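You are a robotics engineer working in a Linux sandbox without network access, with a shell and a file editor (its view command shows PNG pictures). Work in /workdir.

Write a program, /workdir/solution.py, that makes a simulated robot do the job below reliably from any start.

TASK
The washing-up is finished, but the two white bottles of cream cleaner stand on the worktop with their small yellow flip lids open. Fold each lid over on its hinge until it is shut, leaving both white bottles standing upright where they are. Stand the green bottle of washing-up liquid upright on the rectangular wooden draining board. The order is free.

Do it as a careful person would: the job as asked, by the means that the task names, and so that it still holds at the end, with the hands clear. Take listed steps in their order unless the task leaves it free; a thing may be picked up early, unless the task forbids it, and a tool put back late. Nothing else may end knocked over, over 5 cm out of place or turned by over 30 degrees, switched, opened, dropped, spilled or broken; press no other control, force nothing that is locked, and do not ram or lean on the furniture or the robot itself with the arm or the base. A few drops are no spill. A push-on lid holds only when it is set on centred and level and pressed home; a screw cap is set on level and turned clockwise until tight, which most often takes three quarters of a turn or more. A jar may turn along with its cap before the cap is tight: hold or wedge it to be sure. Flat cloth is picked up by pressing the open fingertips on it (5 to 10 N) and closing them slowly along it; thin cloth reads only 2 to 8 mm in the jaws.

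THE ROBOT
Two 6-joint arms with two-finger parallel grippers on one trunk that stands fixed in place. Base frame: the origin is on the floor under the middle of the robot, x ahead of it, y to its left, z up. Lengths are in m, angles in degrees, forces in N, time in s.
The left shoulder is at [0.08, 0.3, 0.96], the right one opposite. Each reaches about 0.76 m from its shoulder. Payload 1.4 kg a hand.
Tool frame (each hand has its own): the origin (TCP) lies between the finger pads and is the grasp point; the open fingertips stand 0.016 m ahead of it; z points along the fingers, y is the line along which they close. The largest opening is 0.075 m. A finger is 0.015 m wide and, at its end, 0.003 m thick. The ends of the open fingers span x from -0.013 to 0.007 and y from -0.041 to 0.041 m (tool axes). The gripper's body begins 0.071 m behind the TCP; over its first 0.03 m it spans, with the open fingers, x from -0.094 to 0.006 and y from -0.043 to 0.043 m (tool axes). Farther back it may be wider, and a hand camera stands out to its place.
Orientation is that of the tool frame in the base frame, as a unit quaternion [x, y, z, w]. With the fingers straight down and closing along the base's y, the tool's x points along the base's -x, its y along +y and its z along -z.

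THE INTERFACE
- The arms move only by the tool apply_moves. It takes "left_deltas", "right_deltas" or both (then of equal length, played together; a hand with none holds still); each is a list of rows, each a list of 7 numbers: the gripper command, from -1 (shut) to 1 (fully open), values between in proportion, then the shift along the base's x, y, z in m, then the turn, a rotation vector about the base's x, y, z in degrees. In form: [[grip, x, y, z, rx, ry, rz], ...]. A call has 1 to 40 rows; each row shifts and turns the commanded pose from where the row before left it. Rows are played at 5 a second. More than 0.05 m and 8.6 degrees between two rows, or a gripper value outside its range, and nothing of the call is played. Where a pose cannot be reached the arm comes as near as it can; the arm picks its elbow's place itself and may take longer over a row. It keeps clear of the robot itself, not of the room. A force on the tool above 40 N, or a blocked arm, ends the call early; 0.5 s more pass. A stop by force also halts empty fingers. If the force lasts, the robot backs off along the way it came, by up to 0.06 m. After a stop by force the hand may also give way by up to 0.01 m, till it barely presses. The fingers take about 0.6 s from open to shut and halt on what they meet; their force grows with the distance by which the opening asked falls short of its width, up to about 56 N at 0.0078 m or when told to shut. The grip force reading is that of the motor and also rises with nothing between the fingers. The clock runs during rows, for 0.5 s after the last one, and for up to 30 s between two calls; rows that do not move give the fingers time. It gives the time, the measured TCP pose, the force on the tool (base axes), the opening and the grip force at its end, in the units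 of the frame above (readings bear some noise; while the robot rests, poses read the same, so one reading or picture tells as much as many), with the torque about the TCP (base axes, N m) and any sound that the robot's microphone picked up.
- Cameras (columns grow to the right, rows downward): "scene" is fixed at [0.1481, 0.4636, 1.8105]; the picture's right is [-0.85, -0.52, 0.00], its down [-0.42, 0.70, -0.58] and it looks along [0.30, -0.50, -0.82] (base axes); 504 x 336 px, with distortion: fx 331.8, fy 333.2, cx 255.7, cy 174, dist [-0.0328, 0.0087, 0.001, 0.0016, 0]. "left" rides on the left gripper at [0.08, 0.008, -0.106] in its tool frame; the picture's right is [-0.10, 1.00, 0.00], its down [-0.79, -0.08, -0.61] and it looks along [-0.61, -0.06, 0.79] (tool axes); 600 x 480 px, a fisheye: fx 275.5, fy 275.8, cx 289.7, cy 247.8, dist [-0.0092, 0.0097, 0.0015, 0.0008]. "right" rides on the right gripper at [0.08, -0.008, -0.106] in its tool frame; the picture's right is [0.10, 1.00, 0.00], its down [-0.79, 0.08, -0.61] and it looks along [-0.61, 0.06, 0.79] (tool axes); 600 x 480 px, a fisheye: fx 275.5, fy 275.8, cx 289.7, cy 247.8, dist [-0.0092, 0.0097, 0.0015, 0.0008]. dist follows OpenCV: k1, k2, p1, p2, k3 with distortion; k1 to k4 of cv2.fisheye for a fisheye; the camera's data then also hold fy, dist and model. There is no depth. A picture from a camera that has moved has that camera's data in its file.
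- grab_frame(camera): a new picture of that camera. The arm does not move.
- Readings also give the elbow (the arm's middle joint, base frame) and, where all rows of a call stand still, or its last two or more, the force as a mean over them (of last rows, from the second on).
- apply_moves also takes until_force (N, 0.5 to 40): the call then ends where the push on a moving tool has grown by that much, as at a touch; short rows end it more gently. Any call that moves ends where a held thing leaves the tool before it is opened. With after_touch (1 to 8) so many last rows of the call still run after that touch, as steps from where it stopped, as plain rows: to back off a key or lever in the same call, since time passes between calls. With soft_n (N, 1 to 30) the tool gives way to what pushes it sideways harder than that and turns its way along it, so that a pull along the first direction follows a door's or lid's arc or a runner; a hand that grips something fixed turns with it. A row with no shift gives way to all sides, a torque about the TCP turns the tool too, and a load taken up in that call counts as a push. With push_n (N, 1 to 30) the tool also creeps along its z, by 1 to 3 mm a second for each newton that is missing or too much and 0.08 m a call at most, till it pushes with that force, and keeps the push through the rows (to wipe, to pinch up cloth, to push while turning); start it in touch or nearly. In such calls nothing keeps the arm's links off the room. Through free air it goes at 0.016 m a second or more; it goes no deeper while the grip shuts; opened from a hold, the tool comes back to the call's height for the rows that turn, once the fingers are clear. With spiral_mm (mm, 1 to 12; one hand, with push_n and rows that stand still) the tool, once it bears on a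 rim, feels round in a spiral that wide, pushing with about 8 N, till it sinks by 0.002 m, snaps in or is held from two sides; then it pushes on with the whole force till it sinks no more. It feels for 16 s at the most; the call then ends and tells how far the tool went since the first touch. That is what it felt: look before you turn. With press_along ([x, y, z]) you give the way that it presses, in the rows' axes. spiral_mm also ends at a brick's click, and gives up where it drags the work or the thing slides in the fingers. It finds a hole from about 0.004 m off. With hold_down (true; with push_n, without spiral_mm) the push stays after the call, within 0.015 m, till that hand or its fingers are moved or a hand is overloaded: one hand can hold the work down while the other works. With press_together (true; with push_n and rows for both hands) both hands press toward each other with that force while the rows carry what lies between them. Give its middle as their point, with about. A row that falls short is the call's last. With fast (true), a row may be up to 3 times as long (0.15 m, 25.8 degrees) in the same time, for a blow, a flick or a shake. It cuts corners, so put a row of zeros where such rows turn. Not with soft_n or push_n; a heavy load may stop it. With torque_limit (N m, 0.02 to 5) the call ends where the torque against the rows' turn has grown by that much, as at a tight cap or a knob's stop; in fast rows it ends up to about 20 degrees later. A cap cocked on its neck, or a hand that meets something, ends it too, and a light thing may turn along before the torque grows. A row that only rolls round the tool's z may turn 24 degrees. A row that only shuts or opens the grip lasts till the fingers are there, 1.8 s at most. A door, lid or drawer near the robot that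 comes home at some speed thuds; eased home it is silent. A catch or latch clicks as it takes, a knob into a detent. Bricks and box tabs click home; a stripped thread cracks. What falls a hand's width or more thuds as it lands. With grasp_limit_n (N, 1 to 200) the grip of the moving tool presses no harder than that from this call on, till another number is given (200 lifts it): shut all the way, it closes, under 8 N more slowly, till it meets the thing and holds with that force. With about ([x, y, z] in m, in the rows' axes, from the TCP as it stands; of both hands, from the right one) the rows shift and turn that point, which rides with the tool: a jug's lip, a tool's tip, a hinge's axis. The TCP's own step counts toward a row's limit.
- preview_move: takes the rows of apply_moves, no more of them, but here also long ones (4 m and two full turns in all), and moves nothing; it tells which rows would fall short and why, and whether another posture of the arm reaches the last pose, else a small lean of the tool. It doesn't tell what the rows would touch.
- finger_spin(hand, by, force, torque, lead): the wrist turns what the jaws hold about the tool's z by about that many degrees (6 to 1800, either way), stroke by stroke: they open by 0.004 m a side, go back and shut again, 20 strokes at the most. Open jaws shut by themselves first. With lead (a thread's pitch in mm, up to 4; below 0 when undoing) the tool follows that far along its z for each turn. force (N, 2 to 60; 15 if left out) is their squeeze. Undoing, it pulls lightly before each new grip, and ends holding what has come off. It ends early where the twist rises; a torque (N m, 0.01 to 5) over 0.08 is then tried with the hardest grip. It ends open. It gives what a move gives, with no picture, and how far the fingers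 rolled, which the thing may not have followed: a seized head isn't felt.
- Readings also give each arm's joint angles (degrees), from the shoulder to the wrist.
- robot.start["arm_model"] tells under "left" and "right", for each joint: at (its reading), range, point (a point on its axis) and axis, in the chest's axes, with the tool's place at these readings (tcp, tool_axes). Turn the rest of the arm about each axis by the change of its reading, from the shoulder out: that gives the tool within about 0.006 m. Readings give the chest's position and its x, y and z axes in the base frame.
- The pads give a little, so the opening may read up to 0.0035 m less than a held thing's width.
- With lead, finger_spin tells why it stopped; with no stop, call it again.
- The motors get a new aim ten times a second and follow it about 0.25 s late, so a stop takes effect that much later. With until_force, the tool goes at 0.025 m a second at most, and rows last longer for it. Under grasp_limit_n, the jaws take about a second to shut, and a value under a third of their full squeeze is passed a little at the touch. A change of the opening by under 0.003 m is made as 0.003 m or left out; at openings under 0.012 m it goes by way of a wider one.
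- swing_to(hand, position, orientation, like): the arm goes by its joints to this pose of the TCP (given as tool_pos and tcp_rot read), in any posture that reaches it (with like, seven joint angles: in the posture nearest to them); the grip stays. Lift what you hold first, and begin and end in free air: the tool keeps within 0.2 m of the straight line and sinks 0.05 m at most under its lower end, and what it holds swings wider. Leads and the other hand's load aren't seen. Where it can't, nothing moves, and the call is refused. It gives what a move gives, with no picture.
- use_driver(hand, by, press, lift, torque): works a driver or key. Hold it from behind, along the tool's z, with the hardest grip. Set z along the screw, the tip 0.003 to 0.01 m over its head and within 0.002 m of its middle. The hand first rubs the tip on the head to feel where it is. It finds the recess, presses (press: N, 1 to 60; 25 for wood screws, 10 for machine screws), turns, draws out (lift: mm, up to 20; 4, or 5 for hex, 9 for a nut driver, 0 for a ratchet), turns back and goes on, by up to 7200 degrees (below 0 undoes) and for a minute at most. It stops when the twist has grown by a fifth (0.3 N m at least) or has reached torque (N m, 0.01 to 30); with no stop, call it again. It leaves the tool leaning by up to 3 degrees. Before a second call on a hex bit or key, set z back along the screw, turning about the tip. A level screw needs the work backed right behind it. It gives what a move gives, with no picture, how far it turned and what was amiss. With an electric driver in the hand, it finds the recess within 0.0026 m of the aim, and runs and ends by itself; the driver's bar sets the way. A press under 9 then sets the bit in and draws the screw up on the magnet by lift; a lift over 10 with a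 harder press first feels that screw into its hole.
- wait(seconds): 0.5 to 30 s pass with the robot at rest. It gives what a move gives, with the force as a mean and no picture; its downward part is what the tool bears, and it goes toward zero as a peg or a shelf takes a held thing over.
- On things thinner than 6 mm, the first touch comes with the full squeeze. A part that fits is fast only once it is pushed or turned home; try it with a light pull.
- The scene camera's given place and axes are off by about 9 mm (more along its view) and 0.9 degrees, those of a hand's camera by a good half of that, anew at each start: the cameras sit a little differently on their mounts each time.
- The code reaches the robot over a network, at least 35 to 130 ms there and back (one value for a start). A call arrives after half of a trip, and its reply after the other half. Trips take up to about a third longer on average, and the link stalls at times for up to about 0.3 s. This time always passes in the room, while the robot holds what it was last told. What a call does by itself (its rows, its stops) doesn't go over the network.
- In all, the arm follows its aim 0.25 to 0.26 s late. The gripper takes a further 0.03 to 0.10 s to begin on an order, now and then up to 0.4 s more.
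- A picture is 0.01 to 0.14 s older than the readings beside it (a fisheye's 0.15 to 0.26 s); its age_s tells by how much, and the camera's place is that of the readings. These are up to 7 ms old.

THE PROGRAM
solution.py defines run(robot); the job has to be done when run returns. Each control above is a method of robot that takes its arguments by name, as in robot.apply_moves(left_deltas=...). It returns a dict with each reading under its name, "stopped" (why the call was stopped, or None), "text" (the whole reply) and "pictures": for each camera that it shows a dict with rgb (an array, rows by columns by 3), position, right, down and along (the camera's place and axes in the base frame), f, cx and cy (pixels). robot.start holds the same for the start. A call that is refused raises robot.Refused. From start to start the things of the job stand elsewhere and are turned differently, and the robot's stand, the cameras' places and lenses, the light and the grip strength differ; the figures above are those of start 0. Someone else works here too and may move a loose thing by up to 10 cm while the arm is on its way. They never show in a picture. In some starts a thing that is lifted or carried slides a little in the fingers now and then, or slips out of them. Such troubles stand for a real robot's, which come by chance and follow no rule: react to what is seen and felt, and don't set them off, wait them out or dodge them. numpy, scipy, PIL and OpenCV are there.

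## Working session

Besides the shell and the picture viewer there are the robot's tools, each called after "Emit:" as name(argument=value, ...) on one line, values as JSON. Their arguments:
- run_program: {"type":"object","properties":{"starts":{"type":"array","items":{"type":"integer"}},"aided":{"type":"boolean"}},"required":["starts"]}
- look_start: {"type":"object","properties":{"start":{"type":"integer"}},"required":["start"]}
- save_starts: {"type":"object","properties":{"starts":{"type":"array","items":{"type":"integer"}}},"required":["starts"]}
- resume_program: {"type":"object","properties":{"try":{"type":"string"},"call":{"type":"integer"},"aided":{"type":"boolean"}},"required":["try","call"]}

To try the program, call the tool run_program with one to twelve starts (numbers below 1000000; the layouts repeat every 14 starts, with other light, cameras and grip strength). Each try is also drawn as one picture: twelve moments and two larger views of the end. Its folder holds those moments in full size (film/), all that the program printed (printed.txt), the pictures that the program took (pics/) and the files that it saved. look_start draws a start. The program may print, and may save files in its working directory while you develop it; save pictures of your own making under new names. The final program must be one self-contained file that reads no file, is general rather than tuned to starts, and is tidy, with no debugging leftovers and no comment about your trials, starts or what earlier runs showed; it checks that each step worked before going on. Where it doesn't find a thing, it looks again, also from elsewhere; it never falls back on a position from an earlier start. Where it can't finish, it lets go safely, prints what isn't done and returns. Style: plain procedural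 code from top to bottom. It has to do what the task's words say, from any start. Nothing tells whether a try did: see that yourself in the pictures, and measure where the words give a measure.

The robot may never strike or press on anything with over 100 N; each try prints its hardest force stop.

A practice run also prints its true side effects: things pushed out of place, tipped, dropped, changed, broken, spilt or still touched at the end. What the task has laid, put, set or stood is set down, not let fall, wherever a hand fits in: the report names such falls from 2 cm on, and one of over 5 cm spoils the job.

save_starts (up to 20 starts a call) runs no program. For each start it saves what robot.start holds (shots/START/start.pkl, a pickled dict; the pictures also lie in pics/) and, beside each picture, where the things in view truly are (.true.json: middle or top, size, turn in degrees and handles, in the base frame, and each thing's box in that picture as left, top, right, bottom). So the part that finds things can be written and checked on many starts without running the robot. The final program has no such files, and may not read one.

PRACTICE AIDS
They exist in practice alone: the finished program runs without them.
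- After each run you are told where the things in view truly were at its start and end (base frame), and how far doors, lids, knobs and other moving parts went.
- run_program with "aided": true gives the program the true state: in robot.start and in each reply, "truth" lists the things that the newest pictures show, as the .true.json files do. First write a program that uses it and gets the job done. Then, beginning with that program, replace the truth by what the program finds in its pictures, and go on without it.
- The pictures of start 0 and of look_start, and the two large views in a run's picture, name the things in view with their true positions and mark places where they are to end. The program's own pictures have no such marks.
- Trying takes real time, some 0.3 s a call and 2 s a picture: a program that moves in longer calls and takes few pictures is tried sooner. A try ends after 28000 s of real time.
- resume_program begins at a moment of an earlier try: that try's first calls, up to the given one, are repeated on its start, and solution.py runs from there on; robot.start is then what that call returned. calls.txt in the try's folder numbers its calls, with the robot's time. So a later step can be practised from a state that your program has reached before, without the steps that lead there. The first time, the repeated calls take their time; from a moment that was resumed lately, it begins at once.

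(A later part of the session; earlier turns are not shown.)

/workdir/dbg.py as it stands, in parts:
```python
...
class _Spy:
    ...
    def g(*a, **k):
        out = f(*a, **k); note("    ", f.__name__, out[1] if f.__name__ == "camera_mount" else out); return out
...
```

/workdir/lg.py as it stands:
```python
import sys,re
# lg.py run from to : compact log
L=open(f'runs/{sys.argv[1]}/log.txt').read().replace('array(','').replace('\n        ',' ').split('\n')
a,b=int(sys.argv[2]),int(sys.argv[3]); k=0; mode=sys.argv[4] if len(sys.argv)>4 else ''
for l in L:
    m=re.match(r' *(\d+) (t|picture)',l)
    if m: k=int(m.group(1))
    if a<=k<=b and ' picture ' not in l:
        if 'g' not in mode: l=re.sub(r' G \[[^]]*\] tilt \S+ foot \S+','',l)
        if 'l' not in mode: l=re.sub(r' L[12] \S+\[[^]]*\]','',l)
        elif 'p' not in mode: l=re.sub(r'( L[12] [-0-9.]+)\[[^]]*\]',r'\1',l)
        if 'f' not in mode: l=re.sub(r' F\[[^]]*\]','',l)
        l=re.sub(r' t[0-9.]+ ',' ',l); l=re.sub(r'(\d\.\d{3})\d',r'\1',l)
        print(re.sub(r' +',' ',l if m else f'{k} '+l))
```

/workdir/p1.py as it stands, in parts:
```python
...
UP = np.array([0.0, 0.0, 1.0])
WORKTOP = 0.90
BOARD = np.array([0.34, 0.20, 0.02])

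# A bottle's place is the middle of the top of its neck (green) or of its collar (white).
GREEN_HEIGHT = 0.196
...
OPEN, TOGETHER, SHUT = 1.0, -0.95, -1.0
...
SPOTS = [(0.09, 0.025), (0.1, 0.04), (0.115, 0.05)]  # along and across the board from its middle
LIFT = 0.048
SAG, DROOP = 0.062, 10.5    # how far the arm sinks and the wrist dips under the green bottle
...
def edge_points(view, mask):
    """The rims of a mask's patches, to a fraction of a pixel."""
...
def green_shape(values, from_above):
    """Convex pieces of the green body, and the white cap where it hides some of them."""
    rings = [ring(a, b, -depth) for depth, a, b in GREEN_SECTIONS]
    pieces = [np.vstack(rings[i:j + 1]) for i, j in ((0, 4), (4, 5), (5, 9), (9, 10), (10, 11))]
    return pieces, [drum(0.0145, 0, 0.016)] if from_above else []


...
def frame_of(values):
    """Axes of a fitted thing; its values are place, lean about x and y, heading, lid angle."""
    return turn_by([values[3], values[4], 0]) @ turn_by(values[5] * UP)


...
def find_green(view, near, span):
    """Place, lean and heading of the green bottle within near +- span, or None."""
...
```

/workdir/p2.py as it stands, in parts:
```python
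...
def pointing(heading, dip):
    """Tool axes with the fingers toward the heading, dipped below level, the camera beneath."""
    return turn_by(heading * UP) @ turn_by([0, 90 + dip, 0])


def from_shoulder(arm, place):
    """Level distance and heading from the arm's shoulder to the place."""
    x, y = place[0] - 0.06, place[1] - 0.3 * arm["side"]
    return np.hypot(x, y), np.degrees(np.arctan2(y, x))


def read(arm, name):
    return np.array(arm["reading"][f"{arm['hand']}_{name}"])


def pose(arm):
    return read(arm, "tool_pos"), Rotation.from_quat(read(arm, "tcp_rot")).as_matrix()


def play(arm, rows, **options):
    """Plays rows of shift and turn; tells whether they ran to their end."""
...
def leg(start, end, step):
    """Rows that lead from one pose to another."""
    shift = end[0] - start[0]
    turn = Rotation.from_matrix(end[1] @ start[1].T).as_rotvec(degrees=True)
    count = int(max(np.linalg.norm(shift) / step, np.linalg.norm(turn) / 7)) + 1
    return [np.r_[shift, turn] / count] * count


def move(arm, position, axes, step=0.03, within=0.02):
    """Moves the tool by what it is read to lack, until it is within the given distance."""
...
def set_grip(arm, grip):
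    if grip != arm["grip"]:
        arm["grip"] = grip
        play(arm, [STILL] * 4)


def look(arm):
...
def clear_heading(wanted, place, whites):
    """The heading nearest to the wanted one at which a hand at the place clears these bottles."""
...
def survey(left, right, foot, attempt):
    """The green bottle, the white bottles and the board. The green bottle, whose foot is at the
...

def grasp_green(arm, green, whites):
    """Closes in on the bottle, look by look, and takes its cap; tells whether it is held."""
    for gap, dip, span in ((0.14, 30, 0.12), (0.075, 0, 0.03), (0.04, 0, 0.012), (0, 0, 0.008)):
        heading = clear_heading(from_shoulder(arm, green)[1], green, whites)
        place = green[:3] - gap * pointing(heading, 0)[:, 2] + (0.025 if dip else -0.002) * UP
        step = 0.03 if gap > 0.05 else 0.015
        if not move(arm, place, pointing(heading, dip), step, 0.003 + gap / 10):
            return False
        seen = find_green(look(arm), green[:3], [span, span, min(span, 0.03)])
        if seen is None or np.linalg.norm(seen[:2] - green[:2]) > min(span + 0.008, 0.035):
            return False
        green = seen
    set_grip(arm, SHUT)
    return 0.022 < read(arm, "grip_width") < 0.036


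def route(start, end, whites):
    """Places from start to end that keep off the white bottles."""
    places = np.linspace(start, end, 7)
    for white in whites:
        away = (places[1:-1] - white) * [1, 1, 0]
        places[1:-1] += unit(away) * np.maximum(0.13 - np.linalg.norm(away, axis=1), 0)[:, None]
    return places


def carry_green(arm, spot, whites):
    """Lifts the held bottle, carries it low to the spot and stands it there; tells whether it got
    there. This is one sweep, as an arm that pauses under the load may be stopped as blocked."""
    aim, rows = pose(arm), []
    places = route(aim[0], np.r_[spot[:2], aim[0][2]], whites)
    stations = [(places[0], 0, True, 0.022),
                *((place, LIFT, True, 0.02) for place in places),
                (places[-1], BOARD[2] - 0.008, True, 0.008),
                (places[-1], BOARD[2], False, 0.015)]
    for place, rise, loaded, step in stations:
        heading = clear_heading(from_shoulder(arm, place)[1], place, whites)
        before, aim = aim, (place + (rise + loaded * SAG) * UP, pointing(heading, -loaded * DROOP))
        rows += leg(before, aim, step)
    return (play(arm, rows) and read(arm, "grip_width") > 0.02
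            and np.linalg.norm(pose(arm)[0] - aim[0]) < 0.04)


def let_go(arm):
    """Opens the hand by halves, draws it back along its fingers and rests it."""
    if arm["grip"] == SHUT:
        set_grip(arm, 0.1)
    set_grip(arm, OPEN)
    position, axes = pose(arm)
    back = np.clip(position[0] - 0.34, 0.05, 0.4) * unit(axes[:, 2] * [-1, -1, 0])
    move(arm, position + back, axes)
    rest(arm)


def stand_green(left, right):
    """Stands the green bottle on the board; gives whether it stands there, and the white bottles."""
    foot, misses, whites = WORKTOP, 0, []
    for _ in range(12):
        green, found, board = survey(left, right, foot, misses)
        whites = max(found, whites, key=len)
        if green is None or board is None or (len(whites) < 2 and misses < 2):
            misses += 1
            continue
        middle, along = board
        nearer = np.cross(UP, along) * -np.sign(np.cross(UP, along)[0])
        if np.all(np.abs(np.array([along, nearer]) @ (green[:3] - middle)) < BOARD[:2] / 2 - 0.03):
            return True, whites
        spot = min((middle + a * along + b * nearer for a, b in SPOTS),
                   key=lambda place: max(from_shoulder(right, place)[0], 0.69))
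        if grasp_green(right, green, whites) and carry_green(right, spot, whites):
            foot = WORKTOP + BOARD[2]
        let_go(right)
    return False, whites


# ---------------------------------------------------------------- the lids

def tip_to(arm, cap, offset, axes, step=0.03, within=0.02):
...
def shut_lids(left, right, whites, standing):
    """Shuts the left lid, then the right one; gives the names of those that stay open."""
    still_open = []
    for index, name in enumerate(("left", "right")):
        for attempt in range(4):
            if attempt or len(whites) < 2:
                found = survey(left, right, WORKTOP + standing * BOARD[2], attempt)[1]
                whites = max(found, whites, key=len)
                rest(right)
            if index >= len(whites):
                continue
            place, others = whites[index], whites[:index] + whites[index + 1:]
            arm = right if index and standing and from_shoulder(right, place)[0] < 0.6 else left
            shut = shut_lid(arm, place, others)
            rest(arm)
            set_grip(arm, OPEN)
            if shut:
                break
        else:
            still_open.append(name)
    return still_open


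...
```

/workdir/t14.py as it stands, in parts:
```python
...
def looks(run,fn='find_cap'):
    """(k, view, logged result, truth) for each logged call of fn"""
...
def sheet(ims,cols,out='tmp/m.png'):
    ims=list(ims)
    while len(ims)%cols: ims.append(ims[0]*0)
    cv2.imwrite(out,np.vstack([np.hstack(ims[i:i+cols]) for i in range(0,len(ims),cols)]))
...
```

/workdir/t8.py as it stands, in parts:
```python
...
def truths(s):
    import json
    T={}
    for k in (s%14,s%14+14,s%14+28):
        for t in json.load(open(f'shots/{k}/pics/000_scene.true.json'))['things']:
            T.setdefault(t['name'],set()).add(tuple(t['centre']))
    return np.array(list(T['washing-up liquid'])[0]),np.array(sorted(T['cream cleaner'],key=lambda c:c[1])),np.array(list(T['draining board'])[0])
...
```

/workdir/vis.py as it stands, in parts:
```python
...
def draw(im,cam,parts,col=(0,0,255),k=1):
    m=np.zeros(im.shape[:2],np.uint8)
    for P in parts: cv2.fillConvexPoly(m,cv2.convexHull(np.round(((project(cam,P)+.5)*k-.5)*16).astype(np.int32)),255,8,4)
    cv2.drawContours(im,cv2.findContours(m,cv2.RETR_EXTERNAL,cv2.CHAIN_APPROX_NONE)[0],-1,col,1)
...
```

```bash
cd /workdir && cp solution.py v026.py && python3 sm.py 026; for s in 14 28 42 18 17 29; do echo == $s; grep -A1 "g-1.00" runs/026_start$s/log.txt | grep -v "^--" | sed 's/ L[12] .*//' | cut -c1-230; done
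```

```text
026_start14 mount0.84 S w29 mount0.84 S mount0.88 mount0.80 l-60! r-60! | 
026_start17 S w28 22:[stopped in row 25 (right hand): the arm was blocke] 32:nog S l-60 l-75! l-60! | 
026_start18 S S S w28 S l-60! r-60! | 
026_start28 mount0.88 S w29 S l-60! r-60 r-75! | 
026_start29 S w30 S l-60 l-75 l-90! r-60! | 
026_start42 mount0.84 S w29 mount0.84 32:nog S mount0.87 mount0.76 l-60! r-60! | 
== 14
 21 t29.5 r n4 g-1.00 d[0 0 0] r[0 0 0] -> [ 0.5197 -0.2327  1.1217] y8.4 d0.2 r0.0 F[-3  0  0] w0.0290/56    
 22 t35.5 r n27 g-1.00 d[221  37  20] r[0 0 0] -> [ 0.7475 -0.1967  1.1486] y8.4 d-2.8 r0.1 F[-5 -2 -3] w0.0282/56    
 23 t37.5 r n4 g0.10 d[0 0 0] r[0 0 0] -> [ 0.7477 -0.1972  1.1488] y8.4 d-2.9 r0.0 F[3 0 1] w0.0412/0    
== 28
 21 t30.3 r n4 g-1.00 d[0 0 0] r[0 0 0] -> [ 0.52   -0.2321  1.124 ] y8.7 d-0.5 r0.0 F[-3  0  1] w0.0289/56    
 22 t36.4 r n27 g-1.00 d[217  38  20] r[0 0 0] -> [ 0.7444 -0.1955  1.1479] y8.5 d-2.8 r-0.1 F[12  2  2] w0.0289/56    
 23 t38.8 r n4 g0.10 d[0 0 0] r[0 0 0] -> [ 0.7446 -0.1968  1.1471] y8.4 d-2.8 r-0.1 F[1 0 0] w0.0410/0    
== 42
 21 t28.9 r n4 g-1.00 d[0 0 0] r[0 0 0] -> [ 0.521  -0.233   1.1223] y8.4 d-0.1 r0.2 F[-2 -1  0] w0.0287/56    
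 22 t35.0 r n27 g-1.00 d[220  37  20] r[0 0 0] -> [ 0.7485 -0.1944  1.1461] y8.4 d-2.6 r-0.0 F[14  0  1] w0.0287/57    
 23 t36.6 r n4 g0.10 d[0 0 0] r[0 0 0] -> [ 0.7471 -0.1953  1.1357] y8.5 d-0.2 r-0.1 F[5 1 0] w0.0409/0    
== 18
 55 t71.3 r n4 g-1.00 d[0 0 0] r[0 0 0] -> [ 0.527  -0.2144  1.1031] y10.6 d-0.2 r-0.0 F[-3 -1  0] w0.0279/60    
 56 t77.2 r n27 g-1.00 d[212  -3  20] r[ 1  0 -4] -> [ 0.7463 -0.2157  1.1312] y7.1 d-3.5 r-0.1 F[8 1 0] w0.0272/60    
 57 t78.6 r n4 g0.10 d[0 0 0] r[0 0 0] -> [ 0.7465 -0.2145  1.131 ] y7.2 d-3.6 r-0.1 F[0 0 0] w0.0412/1    
== 17
 21 t28.5 r n4 g-1.00 d[0 0 0] r[0 0 0] -> [ 0.5346 -0.257   1.0956] y5.2 d0.3 r-0.2 F[-2  0  0] w0.0283/53    
 22 t34.6 r n33 g-1.00 d[220 151  20] r[-2 -1 10] -> [ 0.7612 -0.1086  1.1239] y15.3 d1.7 r0.4 F[-8 -1 -2] w0.0283/53  stopped in row 25 (right hand): the arm was blocked; the commanded pose is now the measured one  
 23 t36.1 r n4 g0.10 d[0 0 0] r[0 0 0] -> [ 0.7617 -0.1085  1.1269] y15.2 d1.3 r0.4 F[-4 -2  0] w0.0413/0    
== 29
 22 t29.0 r n4 g-1.00 d[0 0 0] r[0 0 0] -> [ 0.502  -0.2438  1.0841] y7.0 d-0.2 r-1.0 F[-3  0  1] w0.0302/50    
 23 t35.0 r n27 g-1.00 d[204  69  20] r[0 0 4] -> [ 0.7105 -0.1743  1.1075] y10.8 d-1.3 r0.3 F[4 1 0] w0.0302/50    
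 24 t36.5 r n4 g0.10 d[0 0 0] r[0 0 0] -> [ 0.7098 -0.1723  1.105 ] y11.0 d-0.6 r0.5 F[ 0  0 -2] w0.0412/0    
```

View /workdir/runs/026_start18/film.png

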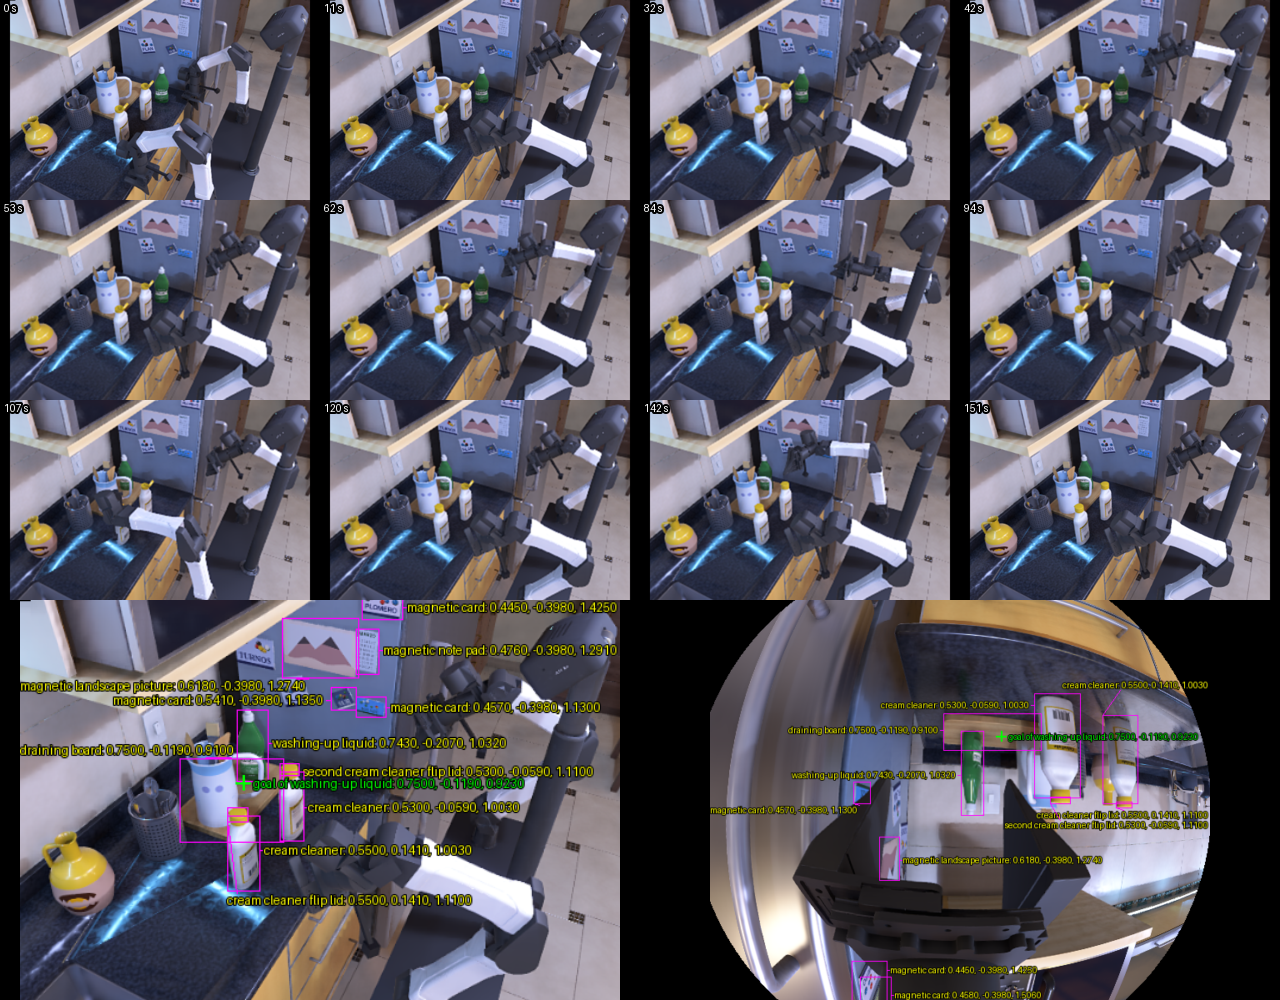

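```bash
cd /workdir && python3 lg.py 026_start18 8 56 | cut -c1-170; echo; python3 lg.py 026_start17 21 33 g| cut -c1-200
```

```text
8 camera_mount 0.987048780487805
10 camera_mount 0.963146341463414
 11 r n6 g1.00 d[40 80 80] r[0 0 5] -> [ 0.311 -0.199 1.219] y4.8 d37.8 r-0.1 w0.075/0 
12 find_green [ 0.521 -0.208 1.100 -1.224 -0.355 32.282]
12 find_green [ 0.515 -0.173 1.095 0.150 -0.465 20.750]
12 find_green [ 0.522 -0.205 1.106 1.055 -1.667 17.983]
12 find_green [ 0.524 -0.208 1.101 -0.956 -0.21 33.524]
12 find_whites [[0.554, 0.152, 1.105]), [ 0.534, -0.048, 1.105])]
12 find_board ([ 0.775, -0.114, 0.91 ]), [ 0.052, -0.998, 0. ]))
 13 r n6 g1.00 d[ 76 -36 -93] r[ 1 -8 6] -> [ 0.387 -0.236 1.127 ] y10.6 d30.4 r-0.1 w0.075/0 
14 find_green [ 0.523 -0.212 1.102 -1.622 0.277 27.002]
 15 r n6 g1.00 d[ 62 10 -27] r[ 6 -30 0] -> [ 0.448 -0.226 1.103] y11.1 d-0.4 r-0.1 w0.075/0 
16 find_green [ 0.523 -0.215 1.102 -1.537 -0.242 29.824]
 17 r n4 g1.00 d[36 4 -3] r[ 0 0 -1] -> [ 0.482 -0.222 1.092] y10.7 d0.7 r-0.1 w0.075/0 
18 find_green [ 0.539 -0.212 1.105 -0.497 0.054 49.456 ]
 19 r n5 g1.00 d[56 10 11] r[ 0 -1 0] -> [ 0.539 -0.212 1.108] y10.5 d-0.5 r-0.1 w0.075/0 
 20 r n2 g1.00 d[ 0 0 -5] r[0 0 0] -> [ 0.540 -0.212 1.106] y10.2 d-0.3 r0.1 w0.075/0 
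21 find_green [ 0.513 -0.214 1.104 -0.616 -1.700 36.138]
 22 r n8 g1.00 d[-197 -36 0] r[0 0 0] -> [ 0.346 -0.247 1.109] y10.1 d-1.0 r0.2 w0.075/0 
 23 r n7 g1.00 d[-76 -32 30] r[ -4 39 -10] -> [ 0.268 -0.280 1.133] y0.2 d38.8 r-0.1 w0.075/0 
 24 r n2 g1.00 d[2 0 6] r[ 0 -1 0] -> [ 0.270 -0.280 1.139] y-0.1 d38.3 r0.1 w0.075/0 
 28 r n6 g1.00 d[39 81 81] r[0 0 5] -> [ 0.309 -0.200 1.218] y5.2 d37.6 r0.2 w0.075/0 
29 find_green [ 0.522 -0.210 1.101 -1.088 -0.180 31.471]
29 find_green [ 0.515 -0.172 1.095 0.068 -0.496 20.976]
29 find_green [ 0.509 -0.189 1.114 0.998 -1.360 59.882]
29 find_green [ 0.525 -0.207 1.101 -0.794 -0.251 34.307]
29 find_whites [[0.554, 0.16 , 1.105]), [ 0.534, -0.048, 1.105])]
29 find_board ([ 0.776, -0.110, 0.91 ]), [ 0., -1., 0.]))
 30 r n6 g1.00 d[ 78 -35 -93] r[ 1 -8 6] -> [ 0.387 -0.235 1.128] y10.4 d30.5 r-0.2 w0.075/0 
31 find_green [ 0.522 -0.212 1.102 -1.627 -0.141 29.039]
 32 r n6 g1.00 d[ 61 9 -28] r[ 6 -30 0] -> [ 0.449 -0.226 1.105] y10.9 d-0.6 r-0.2 w0.075/0 
33 find_green [ 0.527 -0.215 1.104 -1.115 -0.163 32.327]
 34 r n4 g1.00 d[39 4 -4] r[ 0 1 -1] -> [ 0.485 -0.222 1.092] y10.4 d0.8 r-0.1 w0.075/0 
 35 r n2 g1.00 d[3 1 9] r[ 0 -1 0] -> [ 0.490 -0.222 1.106] y10.3 d-0.5 r-0.1 w0.075/0 
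36 find_green [ 0.530 -0.214 1.102 -0.244 0.364 41.946 ]
 37 r n4 g1.00 d[40 7 -5] r[0 0 0] -> [ 0.528 -0.214 1.099] y10.3 d0.2 r-0.1 w0.075/0 
38 find_green [ 0.511 -0.215 1.102 -1.686 -1.046 25.632]
 39 r n8 g1.00 d[-186 -34 0] r[0 0 0] -> [ 0.345 -0.247 1.105] y10.2 d-0.9 r-0.1 w0.075/0 
 40 r n7 g1.00 d[-76 -32 34] r[ -3 39 -10] -> [ 0.270 -0.279 1.134 ] y0.7 d38.6 r0.1 w0.075/0 
 41 r n2 g1.00 d[ 0 -1 6] r[ 0 -1 -1] -> [ 0.270 -0.281 1.140] y-0.4 d38.3 r0.1 w0.075/0 
 45 r n6 g1.00 d[40 81 80] r[0 0 5] -> [ 0.310 -0.201 1.219] y4.6 d37.9 r0.1 w0.075/0 
46 find_green [ 0.522 -0.210 1.099 -1.238 -0.174 31.857]
46 find_green [ 0.515 -0.171 1.096 0.132 -0.345 27.650]
46 find_green [ 0.506 -0.184 1.116 0.866 -1.008 63.648]
46 find_green [ 0.526 -0.209 1.101 -0.646 -0.204 34.239]
46 find_whites [[0.558, 0.156, 1.105]), [ 0.534, -0.048, 1.105])]
46 find_board ([ 0.773, -0.115, 0.91 ]), [ 0.052, -0.998, 0. ]))
 47 r n6 g1.00 d[ 79 -35 -93] r[ 1 -8 6] -> [ 0.388 -0.235 1.128] y10.6 d30.2 r-0.2 w0.075/0 
48 find_green [ 0.523 -0.212 1.102 -1.691 0.043 28.669]
 49 r n6 g1.00 d[ 61 9 -28] r[ 6 -30 0] -> [ 0.449 -0.226 1.102] y10.8 d-0.3 r-0.1 w0.075/0 
50 find_green [ 0.531 -0.215 1.106 -1.061 -0.086 34.427]
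 51 r n4 g1.00 d[43 4 2] r[ 0 0 -1] -> [ 0.490 -0.222 1.097] y10.3 d0.8 r-0.0 w0.075/0 
52 find_green [ 0.526 -0.213 1.104 -1.510 -0.435 39.953]
 53 r n4 g1.00 d[37 9 5] r[ 0 -1 0] -> [ 0.526 -0.214 1.102] y10.6 d-0.0 r0.0 w0.075/0 
54 find_green [ 0.515 -0.214 1.103 -0.971 -0.026 32.439]
 55 r n4 g-1.00 d[0 0 0] r[0 0 0] -> [ 0.527 -0.214 1.103] y10.6 d-0.2 r-0.0 w0.027/60 
 56 r n27 g-1.00 d[212 -3 20] r[ 1 0 -4] -> [ 0.746 -0.215 1.131] y7.1 d-3.5 r-0.1 w0.027/60 

 21 r n4 g-1.00 d[0 0 0] r[0 0 0] -> [ 0.534 -0.257 1.095] y5.2 d0.3 r-0.2 w0.028/53 G [0.521, -0.261, 1.013] tilt 2 foot 0.9
 22 r n33 g-1.00 d[220 151 20] r[-2 -1 10] -> [ 0.761 -0.108 1.123] y15.3 d1.7 r0.4 w0.028/53 stopped in row 25 (right hand): the arm was blocked; the commanded pose is now the measured one G [0.746, 
 23 r n4 g0.10 d[0 0 0] r[0 0 0] -> [ 0.761 -0.108 1.126] y15.2 d1.3 r0.4 w0.041/0 G [0.741, -0.123, 1.033] tilt 0 foot 0.92
 24 r n4 g1.00 d[0 0 0] r[0 0 0] -> [ 0.762 -0.109 1.128] y15.2 d0.9 r0.4 w0.075/0 G [0.741, -0.123, 1.032] tilt 0 foot 0.92
 25 r n15 g1.00 d[-386 -105 0] r[0 0 0] -> [ 0.379 -0.213 1.133] y15.2 d0.1 r0.4 w0.075/0 G [0.741, -0.123, 1.032] tilt 0 foot 0.92
 26 r n7 g1.00 d[-110 -67 6] r[ -5 38 -14] -> [ 0.267 -0.278 1.131] y0.6 d38.6 r-0.1 w0.075/0 G [0.741, -0.123, 1.032] tilt 0 foot 0.92
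 27 r n2 g1.00 d[ 2 -1 8] r[ 0 -1 -1] -> [ 0.269 -0.280 1.140] y-0.6 d38.0 r0.0 w0.075/0 G [0.741, -0.123, 1.032] tilt 0 foot 0.92
 31 r n6 g1.00 d[41 80 80] r[0 0 6] -> [ 0.310 -0.199 1.221] y5.3 d38.4 r0.2 w0.075/0 G [0.741, -0.123, 1.032] tilt 0 foot 0.92
32 find_green [ 0.749 -0.129 1.120 0.896 0.304 169.454]
32 find_green [ 0.751 -0.139 1.096 0.168 -0.161 11.554]
32 find_green None
32 find_green [ 0.745 -0.124 1.121 1.007 0.172 169.683]
32 find_whites [[0.554, 0.272, 1.105]), [0.534, 0.072, 1.105])]
32 find_board ([0.724, 0.011 , 0.91 ]), [-0.104, -0.994, 0. ]))
 33 r n6 g1.00 d[-41 -81 -81] r[ 0 0 -5] -> [ 0.270 -0.282 1.142] y-0.5 d37.8 r-0.2 w0.075/0 G [0.741, -0.123, 1.032] tilt 0 foot 0.92
```

```bash
cd /workdir && cat t14.py && cat t20.py
```

```text
from t8 import *
from vis import draw
import re,glob,os
def looks(run,fn='find_cap'):
    """(k, view, logged result, truth) for each logged call of fn"""
    L=open(f'runs/{run}/log.txt').read().replace('\n        ',' ').split('\n'); M={}; out=[]
    for l in L:
        m=re.match(r' *(\d+) picture (\w+)',l)
        if m: k,h=int(m.group(1)),m.group(2)
        if 'camera_mount' in l:
            v,_=load(run,f'v{k}'); m_,q=camera_mount(v,v['p'],v['R'],0.075)
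            if q>M.get(h+'q',-1): M[h]=m_; M[h+'q']=q
        if fn in l:
            v,T=load(run,f'v{k}',M); x=re.findall(r'-?\d+\.\d*(?:e-?\d+)?',l.split(fn)[1])
            out.append((k,v,np.array(x,float) if x else None,T))
    return out
def crop(v,shape,x,size):
    im=v['rgb'][:,:,::-1].copy(); k=3; im=cv2.resize(im,None,fx=k,fy=k,interpolation=cv2.INTER_CUBIC)
    P=[x[:3]+p@frame_of(x).T for p in shape(x,True)[0]]; draw(im,v,P,k=k)
    uv=project(v,np.vstack(P))*k; c=((uv.min(0)+uv.max(0))/2).astype(int); r=int((uv.max(0)-uv.min(0)).max()*0.75)
    im=cv2.copyMakeBorder(im,r,r,r,r,0)[max(c[1],0):c[1]+2*r,max(c[0],0):c[0]+2*r]
    im=cv2.resize(im,(size,size),interpolation=cv2.INTER_AREA)
    return im[::-1,::-1].copy() if v['model']=='fisheye' else im
def sheet(ims,cols,out='tmp/m.png'):
    ims=list(ims)
    while len(ims)%cols: ims.append(ims[0]*0)
    cv2.imwrite(out,np.vstack([np.hstack(ims[i:i+cols]) for i in range(0,len(ims),cols)]))
if __name__=='__main__':
    ims=[]
    for run,ks in (('015_start1',(61,82,91,107,112,115,126)),('015_start6',(63,69,91,95,100)),('015_start11',(68,105,113,118))):
        last=None
        for k,v,x,T in looks(run):
            if k in ks:
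                y=x if x is not None else last
                im=crop(v,cap_shape,y,300); cv2.putText(im,f'{run[9:]}:{k}',(3,14),0,0.5,(0,0,255),1); ims.append(im)
            if x is not None: last=x
    sheet(ims,6)
from t14 import *
import importlib,multiprocessing as mp
C=pickle.load(open('tmp/cache.pkl','rb'))
mods=[importlib.import_module(m) for m in sys.argv[1:]]
def job(run):
    M,pics=C[run]; out=[]; rng=np.random.default_rng(1); prev=None; S=0
    lg={k:x for k,v,x,T in looks(run,'find_green')}
    first=min(lg)
    for k,h,mv in pics:
        d=pickle.load(open(f'runs/{run}/v{k}.pkl','rb'))
        if h!='scene' and d['r'][h+'_grip_width']<0.07: continue
        G=[t for t in d['truth'] or [] if t['name']=='washing-up liquid']
        if not G: continue
        G=np.array(G[0]['centre'])+[0,0,0.084]
        v,T=load(run,f'v{k}',M)
        if h!='scene' and abs(np.degrees(np.arcsin(-v['R'][2,2]))-38)>3:
            if k not in lg: continue
            gap=np.linalg.norm((v['p']-G)[:2]); dip=np.degrees(np.arcsin(-v['R'][2,2]))
            span=0.12 if dip>15 else 0.03 if gap>0.058 else 0.012 if gap>0.02 else 0.008
            near=prev[:3]; args=(near,[span,span,min(span,.03)],(30,90,150) if dip>15 else (prev[5],)); kind='c%d'%(span*1000)
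        else:
            args=(np.array([0.55,-0.1,G[2]]),[0.3,0.6,0.06*(h!='scene')]); kind=h[0]+('H' if h=='right' and v['p'][2]>1.18 else '')
        if os.environ.get('CLOSE') and kind[0]!='c' and not (kind=='rH'): continue
        line=f'{run[4:]:8s}{k:4d} {kind:5s}'; res=[]
        for m in mods:
            t=time.time(); x=m.find_green(v,*args); res.append(x)
            line+=' | '+('None' if x is None else '%s %4.0f'%(np.round((x[:3]-G)*1000).astype(int),x[5]%180)).ljust(22)+' %.1fs'%(time.time()-t)
        if x is not None and h=='right': prev=x
        same=all((a is None)==(res[0] is None) and (a is None or np.linalg.norm(a[:3]-res[0][:3])<0.004) for a in res)
        out.append((same and res[0] is not None,line))
    return out
if __name__=='__main__':
    with mp.Pool(2) as p: R=p.map(job,list(C))
    A=[x for r in R for x in r]; open('tmp/t20.txt','w').write('\n'.join(l for s,l in A))
    print(len(A)); print('\n'.join(l for s,l in A if not s))
```

```bash
cd /workdir && cat t8.py | head -30; cat > t26.py <<'E'
from t14 import *
run=sys.argv[1]; ks=list(map(int,sys.argv[2:])); ims=[]
for k,v,x,T in looks(run,'find_green'):
    if k in ks and x is not None:
        im=v['rgb'][:,:,::-1].copy()
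        P=[x[:3]+p@frame_of(x).T for p in green_shape(x,False)[0]]; draw(im,v,P,k=1)
        for e in edge_points(v,v['green']>0.5): im[int(e[1]+.5)%480,int(e[0]+.5)%600]=(255,0,255)
        ims.append(im[::-1,::-1][:,100:500].copy())
sheet(ims,3)
E
OMP_NUM_THREADS=1 python3 t26.py 026_start18 16 18 21 33 36 38
```

```text
from p1 import *
import pickle,time,sys
np.set_printoptions(precision=3,suppress=True,linewidth=170)
def load(run,name,mounts=None):
    d=pickle.load(open(f'/workdir/runs/{run}/{name}.pkl','rb')); v=view_of(d['pic'])
    if v['model']=='fisheye':
        h=min(('left','right'),key=lambda h:np.linalg.norm(np.array(d['r'][h+'_tool_pos'])-v['position']))
        v['p']=np.array(d['r'][h+'_tool_pos']); v['R']=Rotation.from_quat(d['r'][h+'_tcp_rot']).as_matrix()
        if mounts: v['position']=v['p']+v['R']@mounts[h][0]; v['axes']=mounts[h][1]@v['R'].T
    return v,d['truth']
def truths(s):
    import json
    T={}
    for k in (s%14,s%14+14,s%14+28):
        for t in json.load(open(f'shots/{k}/pics/000_scene.true.json'))['things']:
            T.setdefault(t['name'],set()).add(tuple(t['centre']))
    return np.array(list(T['washing-up liquid'])[0]),np.array(sorted(T['cream cleaner'],key=lambda c:c[1])),np.array(list(T['draining board'])[0])
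if __name__=='__main__':
  old=pickle.load(open('mounts.pkl','rb')); M={}
  for s in (1,3,4,6,7,8,10,11,12,13):
    run=f'004_start{s}'; m={}
    for h,n in(('right','homeR'),('left','homeL')):
        v,_=load(run,n); t=time.time(); m[h],q=camera_mount(v,v['p'],v['R'],0.075); print(s,h,m[h][0]*1000,round(q,2),round(time.time()-t,1),end=' | ')
    print(); M[s]=m
    G,W,B=truths(s); G[2]=0.9+GREEN_HEIGHT; W[:,2]=1.105
    for n in('scene','homeR','homeL','b0','g0','g1'):
        v,_=load(run,n,m); t=time.time()
        g=find_green(v,[0.5,-0.1,0.9+GREEN_HEIGHT],[0.2,0.5,0 if n=='scene' else 0.06]); t1=time.time()-t
        ws=spot(v,WHITE_PATTERN,[0.52,0,1.105],[0.2,0.55,0 if n=='scene' else 0.06])
        print('  ',n,'green',None if g is None else (np.round((g[0][:3]-G)*1000),np.round(g[0][3:5],1),round(g[1],2)),'%.1fs'%t1,'white',' '.join('%s %.2f'%(np.round((p-W[np.argmin(np.linalg.norm(W-p,axis=1))])*1000).astype(int),sc) for p,sc in ws[:4]))
```

View /workdir/tmp/m.png

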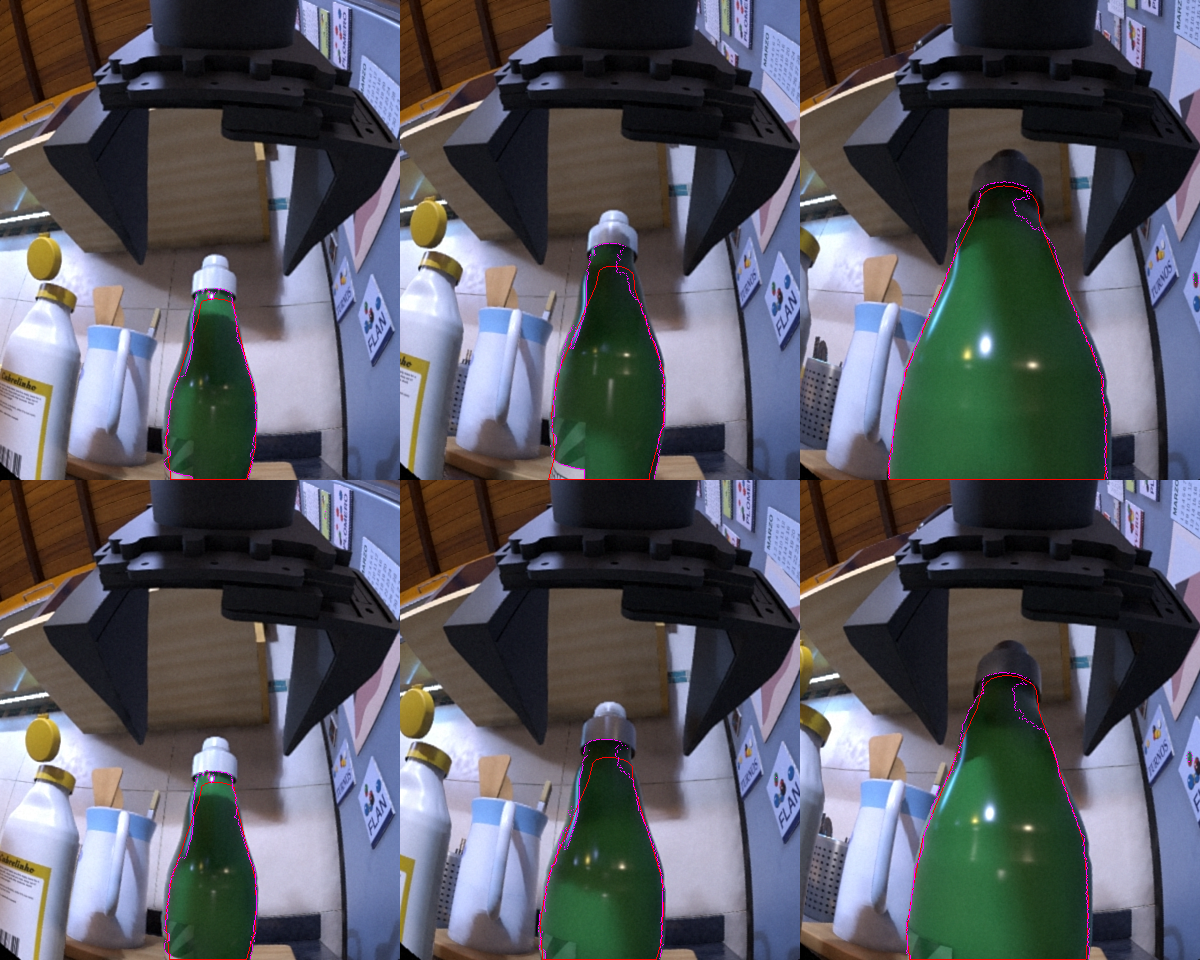

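```bash
cd /workdir && python3 - <<'E'
p2=open('p2.py').read()
i=p2.index('def grasp_green('); j=p2.index('def route(')
p2=p2[:i]+'''def grasp_green(arm, green, whites):
    """Closes in on the bottle, look by look, and takes its cap; tells whether it is held."""
    for gap, dip, span in [(0.14, 30, 0.12), (0.075, 0, 0.03), (0.04, 0, 0.015)] + [(0, 0, 0.015)] * 3:
        heading = clear_heading(from_shoulder(arm, green)[1], green, whites)
        place = green[:3] - gap * pointing(heading, 0)[:, 2] + (0.025 if dip else -0.002) * UP
        step = 0.03 if gap > 0.05 else 0.015
        if not move(arm, place, pointing(heading, dip), step, 0.003 + gap / 10):
            return False
        seen = find_green(look(arm), green[:3], [span, span, min(span, 0.03)])
        if seen is None or np.linalg.norm(seen[:2] - green[:2]) > 0.035:
            return False
        green = seen
        if np.linalg.norm(green[:3] - pose(arm)[0]) < 0.009:
            set_grip(arm, SHUT)
            return 0.022 < read(arm, "grip_width") < 0.036
    return False


'''+p2[j:]
i=p2.index('    stations = [(places[0]'); j=p2.index('def let_go(')
p2=p2[:i]+'''    stations = [(places[0], 0, 1, 0.022),
                *((place, LIFT, 1, 0.02) for place in places),
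                (places[-1], BOARD[2], 0.8, 0.011),
                (places[-1], BOARD[2], -0.1, 0.015)]
    for place, rise, load, step in stations:
        heading = clear_heading(from_shoulder(arm, place)[1], place, whites)
        before, aim = aim, (place + (rise + load * SAG) * UP, pointing(heading, -load * DROOP))
        rows += leg(before, aim, step)
    play(arm, rows)
    return read(arm, "grip_width") > 0.02 and np.linalg.norm(pose(arm)[0] - aim[0]) < 0.045


'''+p2[j:]
open('p2.py','w').write(p2)
E
cat p1.py p2.py dbg.py > solution.py && OMP_NUM_THREADS=1 python3 smoke.py 026_start29 && grep "g-1.00" /tmp/smoke/log.txt | cut -c1-200
python3 - <<'E'
import sys; sys.path.insert(0,'/workdir')
from t8 import *
for s in range(14):
    G,W,B=truths(s)
    print(s,G[:2],W[0][:2],B[:2],[round(float(np.hypot(B[0]-b-0.06,B[1]-a+0.3)),3) for a,b in SPOTS])
E
```

```text
r8 s9 l10 r12 r14 r16 r19 r21 r29 s30 l31 r33 l36 l38 l46 l60 r64 r66 r74 r80 
smoke done 51 moves
 21 t0.0 r n4 g-1.00 d[0 0 0] r[0 0 0] -> [ 0.4996 -0.2402  1.0776] y7.7 d-0.0 r0.0 F[0 0 0] w0.0290/0    
 22 t0.0 r n26 g-1.00 d[200  65  14] r[-1  1  3] -> [ 0.6996 -0.1756  1.0914] y11.0 d1.1 r0.0 F[0 0 0] w0.0290/0    
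0 [ 0.523 -0.231] [ 0.53  -0.052] [ 0.75  -0.112] [0.672, 0.656, 0.644]
1 [ 0.498 -0.241] [ 0.53 -0.03] [ 0.75 -0.09] [0.676, 0.659, 0.647]
2 [ 0.54  -0.318] [ 0.53  -0.153] [ 0.75  -0.213] [0.665, 0.65, 0.641]
3 [ 0.521 -0.265] [0.53  0.064] [0.75  0.004] [0.699, 0.681, 0.667]
4 [ 0.514 -0.214] [ 0.53  -0.059] [ 0.75  -0.119] [0.671, 0.655, 0.643]
5 [ 0.506 -0.163] [ 0.53  -0.059] [ 0.75  -0.119] [0.671, 0.655, 0.643]
6 [ 0.458 -0.331] [ 0.48  -0.107] [ 0.7   -0.167] [0.617, 0.601, 0.59]
7 [ 0.459 -0.127] [0.53 0.01] [ 0.75 -0.05] [0.684, 0.667, 0.654]
8 [ 0.405 -0.195] [0.513 0.07 ] [0.733 0.01 ] [0.684, 0.667, 0.653]
9 [ 0.455 -0.308] [ 0.48 -0.1 ] [ 0.7  -0.16] [0.617, 0.601, 0.591]
10 [ 0.412 -0.22 ] [ 0.53  -0.051] [ 0.75  -0.111] [0.672, 0.656, 0.644]
11 [ 0.497 -0.141] [0.53  0.151] [0.75  0.091] [0.73, 0.712, 0.697]
12 [ 0.437 -0.333] [ 0.53  -0.177] [ 0.75  -0.237] [0.666, 0.651, 0.642]
13 [ 0.404 -0.269] [ 0.53  -0.113] [ 0.75  -0.173] [0.666, 0.651, 0.64]
```

```bash
cd /workdir && cat > t27.py <<'E'
from t8 import *
import re,glob
for d in sorted(sum((glob.glob(f'runs/{r}_start*') for r in sys.argv[1:]),[])):
    s=int(d.split('start')[1]); G,W,B=truths(s)
    L=open(d+'/log.txt').read().replace('\n        ',' ').split('\n'); out=[]; g=[]
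    for l in L:
        x=np.array(re.findall(r'-?\d+\.\d*(?:e-?\d+)?',l),float)
        if 'find_green' in l: g.append(x)
        if 'find_board' in l and len(x):
            gg=g[-1] if len(g[-1]) else g[-4]
            if not out: out.append('green %s'%np.round((gg[:2]-G[:2])*1000).astype(int))
            out.append('board %s %d'%(np.round((x[:2]-B[:2])*1000).astype(int),np.degrees(np.arctan2(x[3],-x[4]))))
    print(d[5:].ljust(14),s%14,' '.join(out))
E
python3 t27.py 019 021 025 026 | cut -c1-150
```

```text
019_start0     0 green [9 9] board [ 5 10] 0 board [12  9] 0 board [5 8] 2 board [-47   7] 2
019_start2     2 green [21  0] board [23 -2] 0 board [11 -4] -2
019_start3     3 green [29 -1] board [48  5] 0 board [15  3] 0
019_start4     4 green [13  6] board [24  4] 2 board [22  4] 2 board [25  4] 2 board [ 8 10] 0
019_start5     5 green [  5 -10] board [ 12 -17] 2 board [ -5 -14] 0
019_start7     7 green [-11  -8] board [-5  0] 0 board [-4  0] 0 board [-42   1] 0 board [-26   3] 0
019_start8     8 green [ 4 -3] board [19 -4] 0 board [-39 -26] 0
019_start9     9 green [ 4 10] board [6 6] 0 board [11 14] 0
021_start14    0 green [10  8] board [9 7] 2 board [9 9] 2 board [7 8] 2 board [9 8] 2 board [13 11] 0 board [-3 -1] 0
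021_start16    2 green [23  1] board [30 -2] 2 board [24  5] 0
021_start18    4 green [11  5] board [27  4] 2 board [ 6 10] 0
021_start21    7 green [-11 -10] board [-1 -5] 0 board [-19   0] 0
021_start24    10 green [ 9 -1] board [19 -6] 0 board [ 0 -5] 0
021_start25    11 green [ 9 -2] board [12 -5] -2 board [  4 -11] -2
021_start26    12 green [-4 -8] board [  1 -21] -2 board [-17 -18] -2
021_start27    13 green [-7 -4] board [-13  -3] 0 board [-8 -6] -180
025_start14    0 green [10  8] board [11  7] 2 board [12  9] 2 board [7 8] 2 board [9 7] 2 board [12  8] 2 board [13  6] 2 board [7 8] 2 board [7 7] 2
025_start28    0 green [10 10] board [ 4 10] 2 board [ 9 10] 2 board [44 12] 14 board [54 10] 11 board [185  19] 14 board [21 15] 11 board [45 13] 11 
025_start29    1 green [-8  0] board [-38   8] 11 board [-39   8] 11 board [-26   9] 2
025_start31    3 green [28  2] board [50  4] 0 board [8 2] -2
025_start33    5 green [ 4 -9] board [ 13 -15] 2 board [-6 -9] 0
025_start37    9 green [6 9] board [11  8] 0 board [10 17] 0
026_start14    0 green [11  8] board [11  7] 2 board [-6 10] 0
026_start17    3 green [29  0] board [48  7] 2 board [-25   7] -5
026_start18    4 green [11  5] board [26  4] 2 board [26  8] 0 board [23  3] 2 board [6 9] 0
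026_start28    0 green [ 9 10] board [7 9] 2 board [-3 13] 0
026_start29    1 green [-8  1] board [-39   8] 11 board [-29   9] 2
026_start42    0 green [10 10] board [12  8] 2 board [-3 12] 0
```

```bash
cd /workdir && python3 - <<'E'
p2=open('p2.py').read()
p2=p2.replace('''def carry_green(arm, spot, whites):
    """Lifts the held bottle, carries it low to the spot and stands it there; tells whether it got
    there. This is one sweep, as an arm that pauses under the load may be stopped as blocked."""''','''def carry_green(arm, spot, higher, whites):
    """Lifts the held bottle, carries it low to the spot, which lies so much higher, and stands it
    there; tells whether it got there. It is one sweep, because the soft arm hangs so far below its
    aim under the load that a pause can count as a blocked arm."""''')
p2=p2.replace('(places[-1], BOARD[2], 0.8, 0.011)','(places[-1], higher, 0.8, 0.011)').replace('(places[-1], BOARD[2], -0.1, 0.015)','(places[-1], higher, -0.1, 0.015)')
i=p2.index('def stand_green('); j=p2.index('# ---------------------------------------------------------------- the lids')
p2=p2[:i]+'''def stand_green(left, right):
    """Stands the green bottle on the board; gives whether it stands there, and the white bottles."""
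    foot, misses, whites, free = WORKTOP, 0, [], np.zeros(3)
    for _ in range(12):
        green, found, board = survey(left, right, foot, misses)
        whites = max(found, whites, key=len)
        if green is None or board is None or (len(whites) < 2 and misses < 2):
            misses += 1
            continue
        middle, along = board
        free = along if along @ free >= 0 else -along
        nearer = np.cross(UP, free) * -np.sign(np.cross(UP, free)[0])
        if np.all(np.abs(np.array([free, nearer]) @ (green[:3] - middle)) < BOARD[:2] / 2 - 0.02):
            return True, whites
        spot = min((middle + a * free + b * nearer for a, b in SPOTS),
                   key=lambda place: max(from_shoulder(right, place)[0], 0.69))
        if grasp_green(right, green, whites) and carry_green(right, spot, BOARD_TOP - foot, whites):
            foot = BOARD_TOP
        let_go(right)
    return False, whites


'''+p2[j:]
p2=p2.replace('WORKTOP + standing * BOARD[2]','BOARD_TOP if standing else WORKTOP')
open('p2.py','w').write(p2)
p1=open('p1.py').read()
p1=p1.replace('BOARD = np.array([0.34, 0.20, 0.02])\n','BOARD = np.array([0.34, 0.20, 0.02])\nBOARD_TOP = WORKTOP + BOARD[2]\n')
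open('p1.py','w').write(p1)
E
cat p1.py p2.py dbg.py > solution.py && OMP_NUM_THREADS=1 python3 smoke.py 026_start29; cp solution.py v027.py
```

```text
r8 s9 l10 r12 r14 r16 r19 r21 r29 s30 l31 r33 l36 l38 l46 l60 r64 r66 r74 r80 
smoke done 51 moves
```

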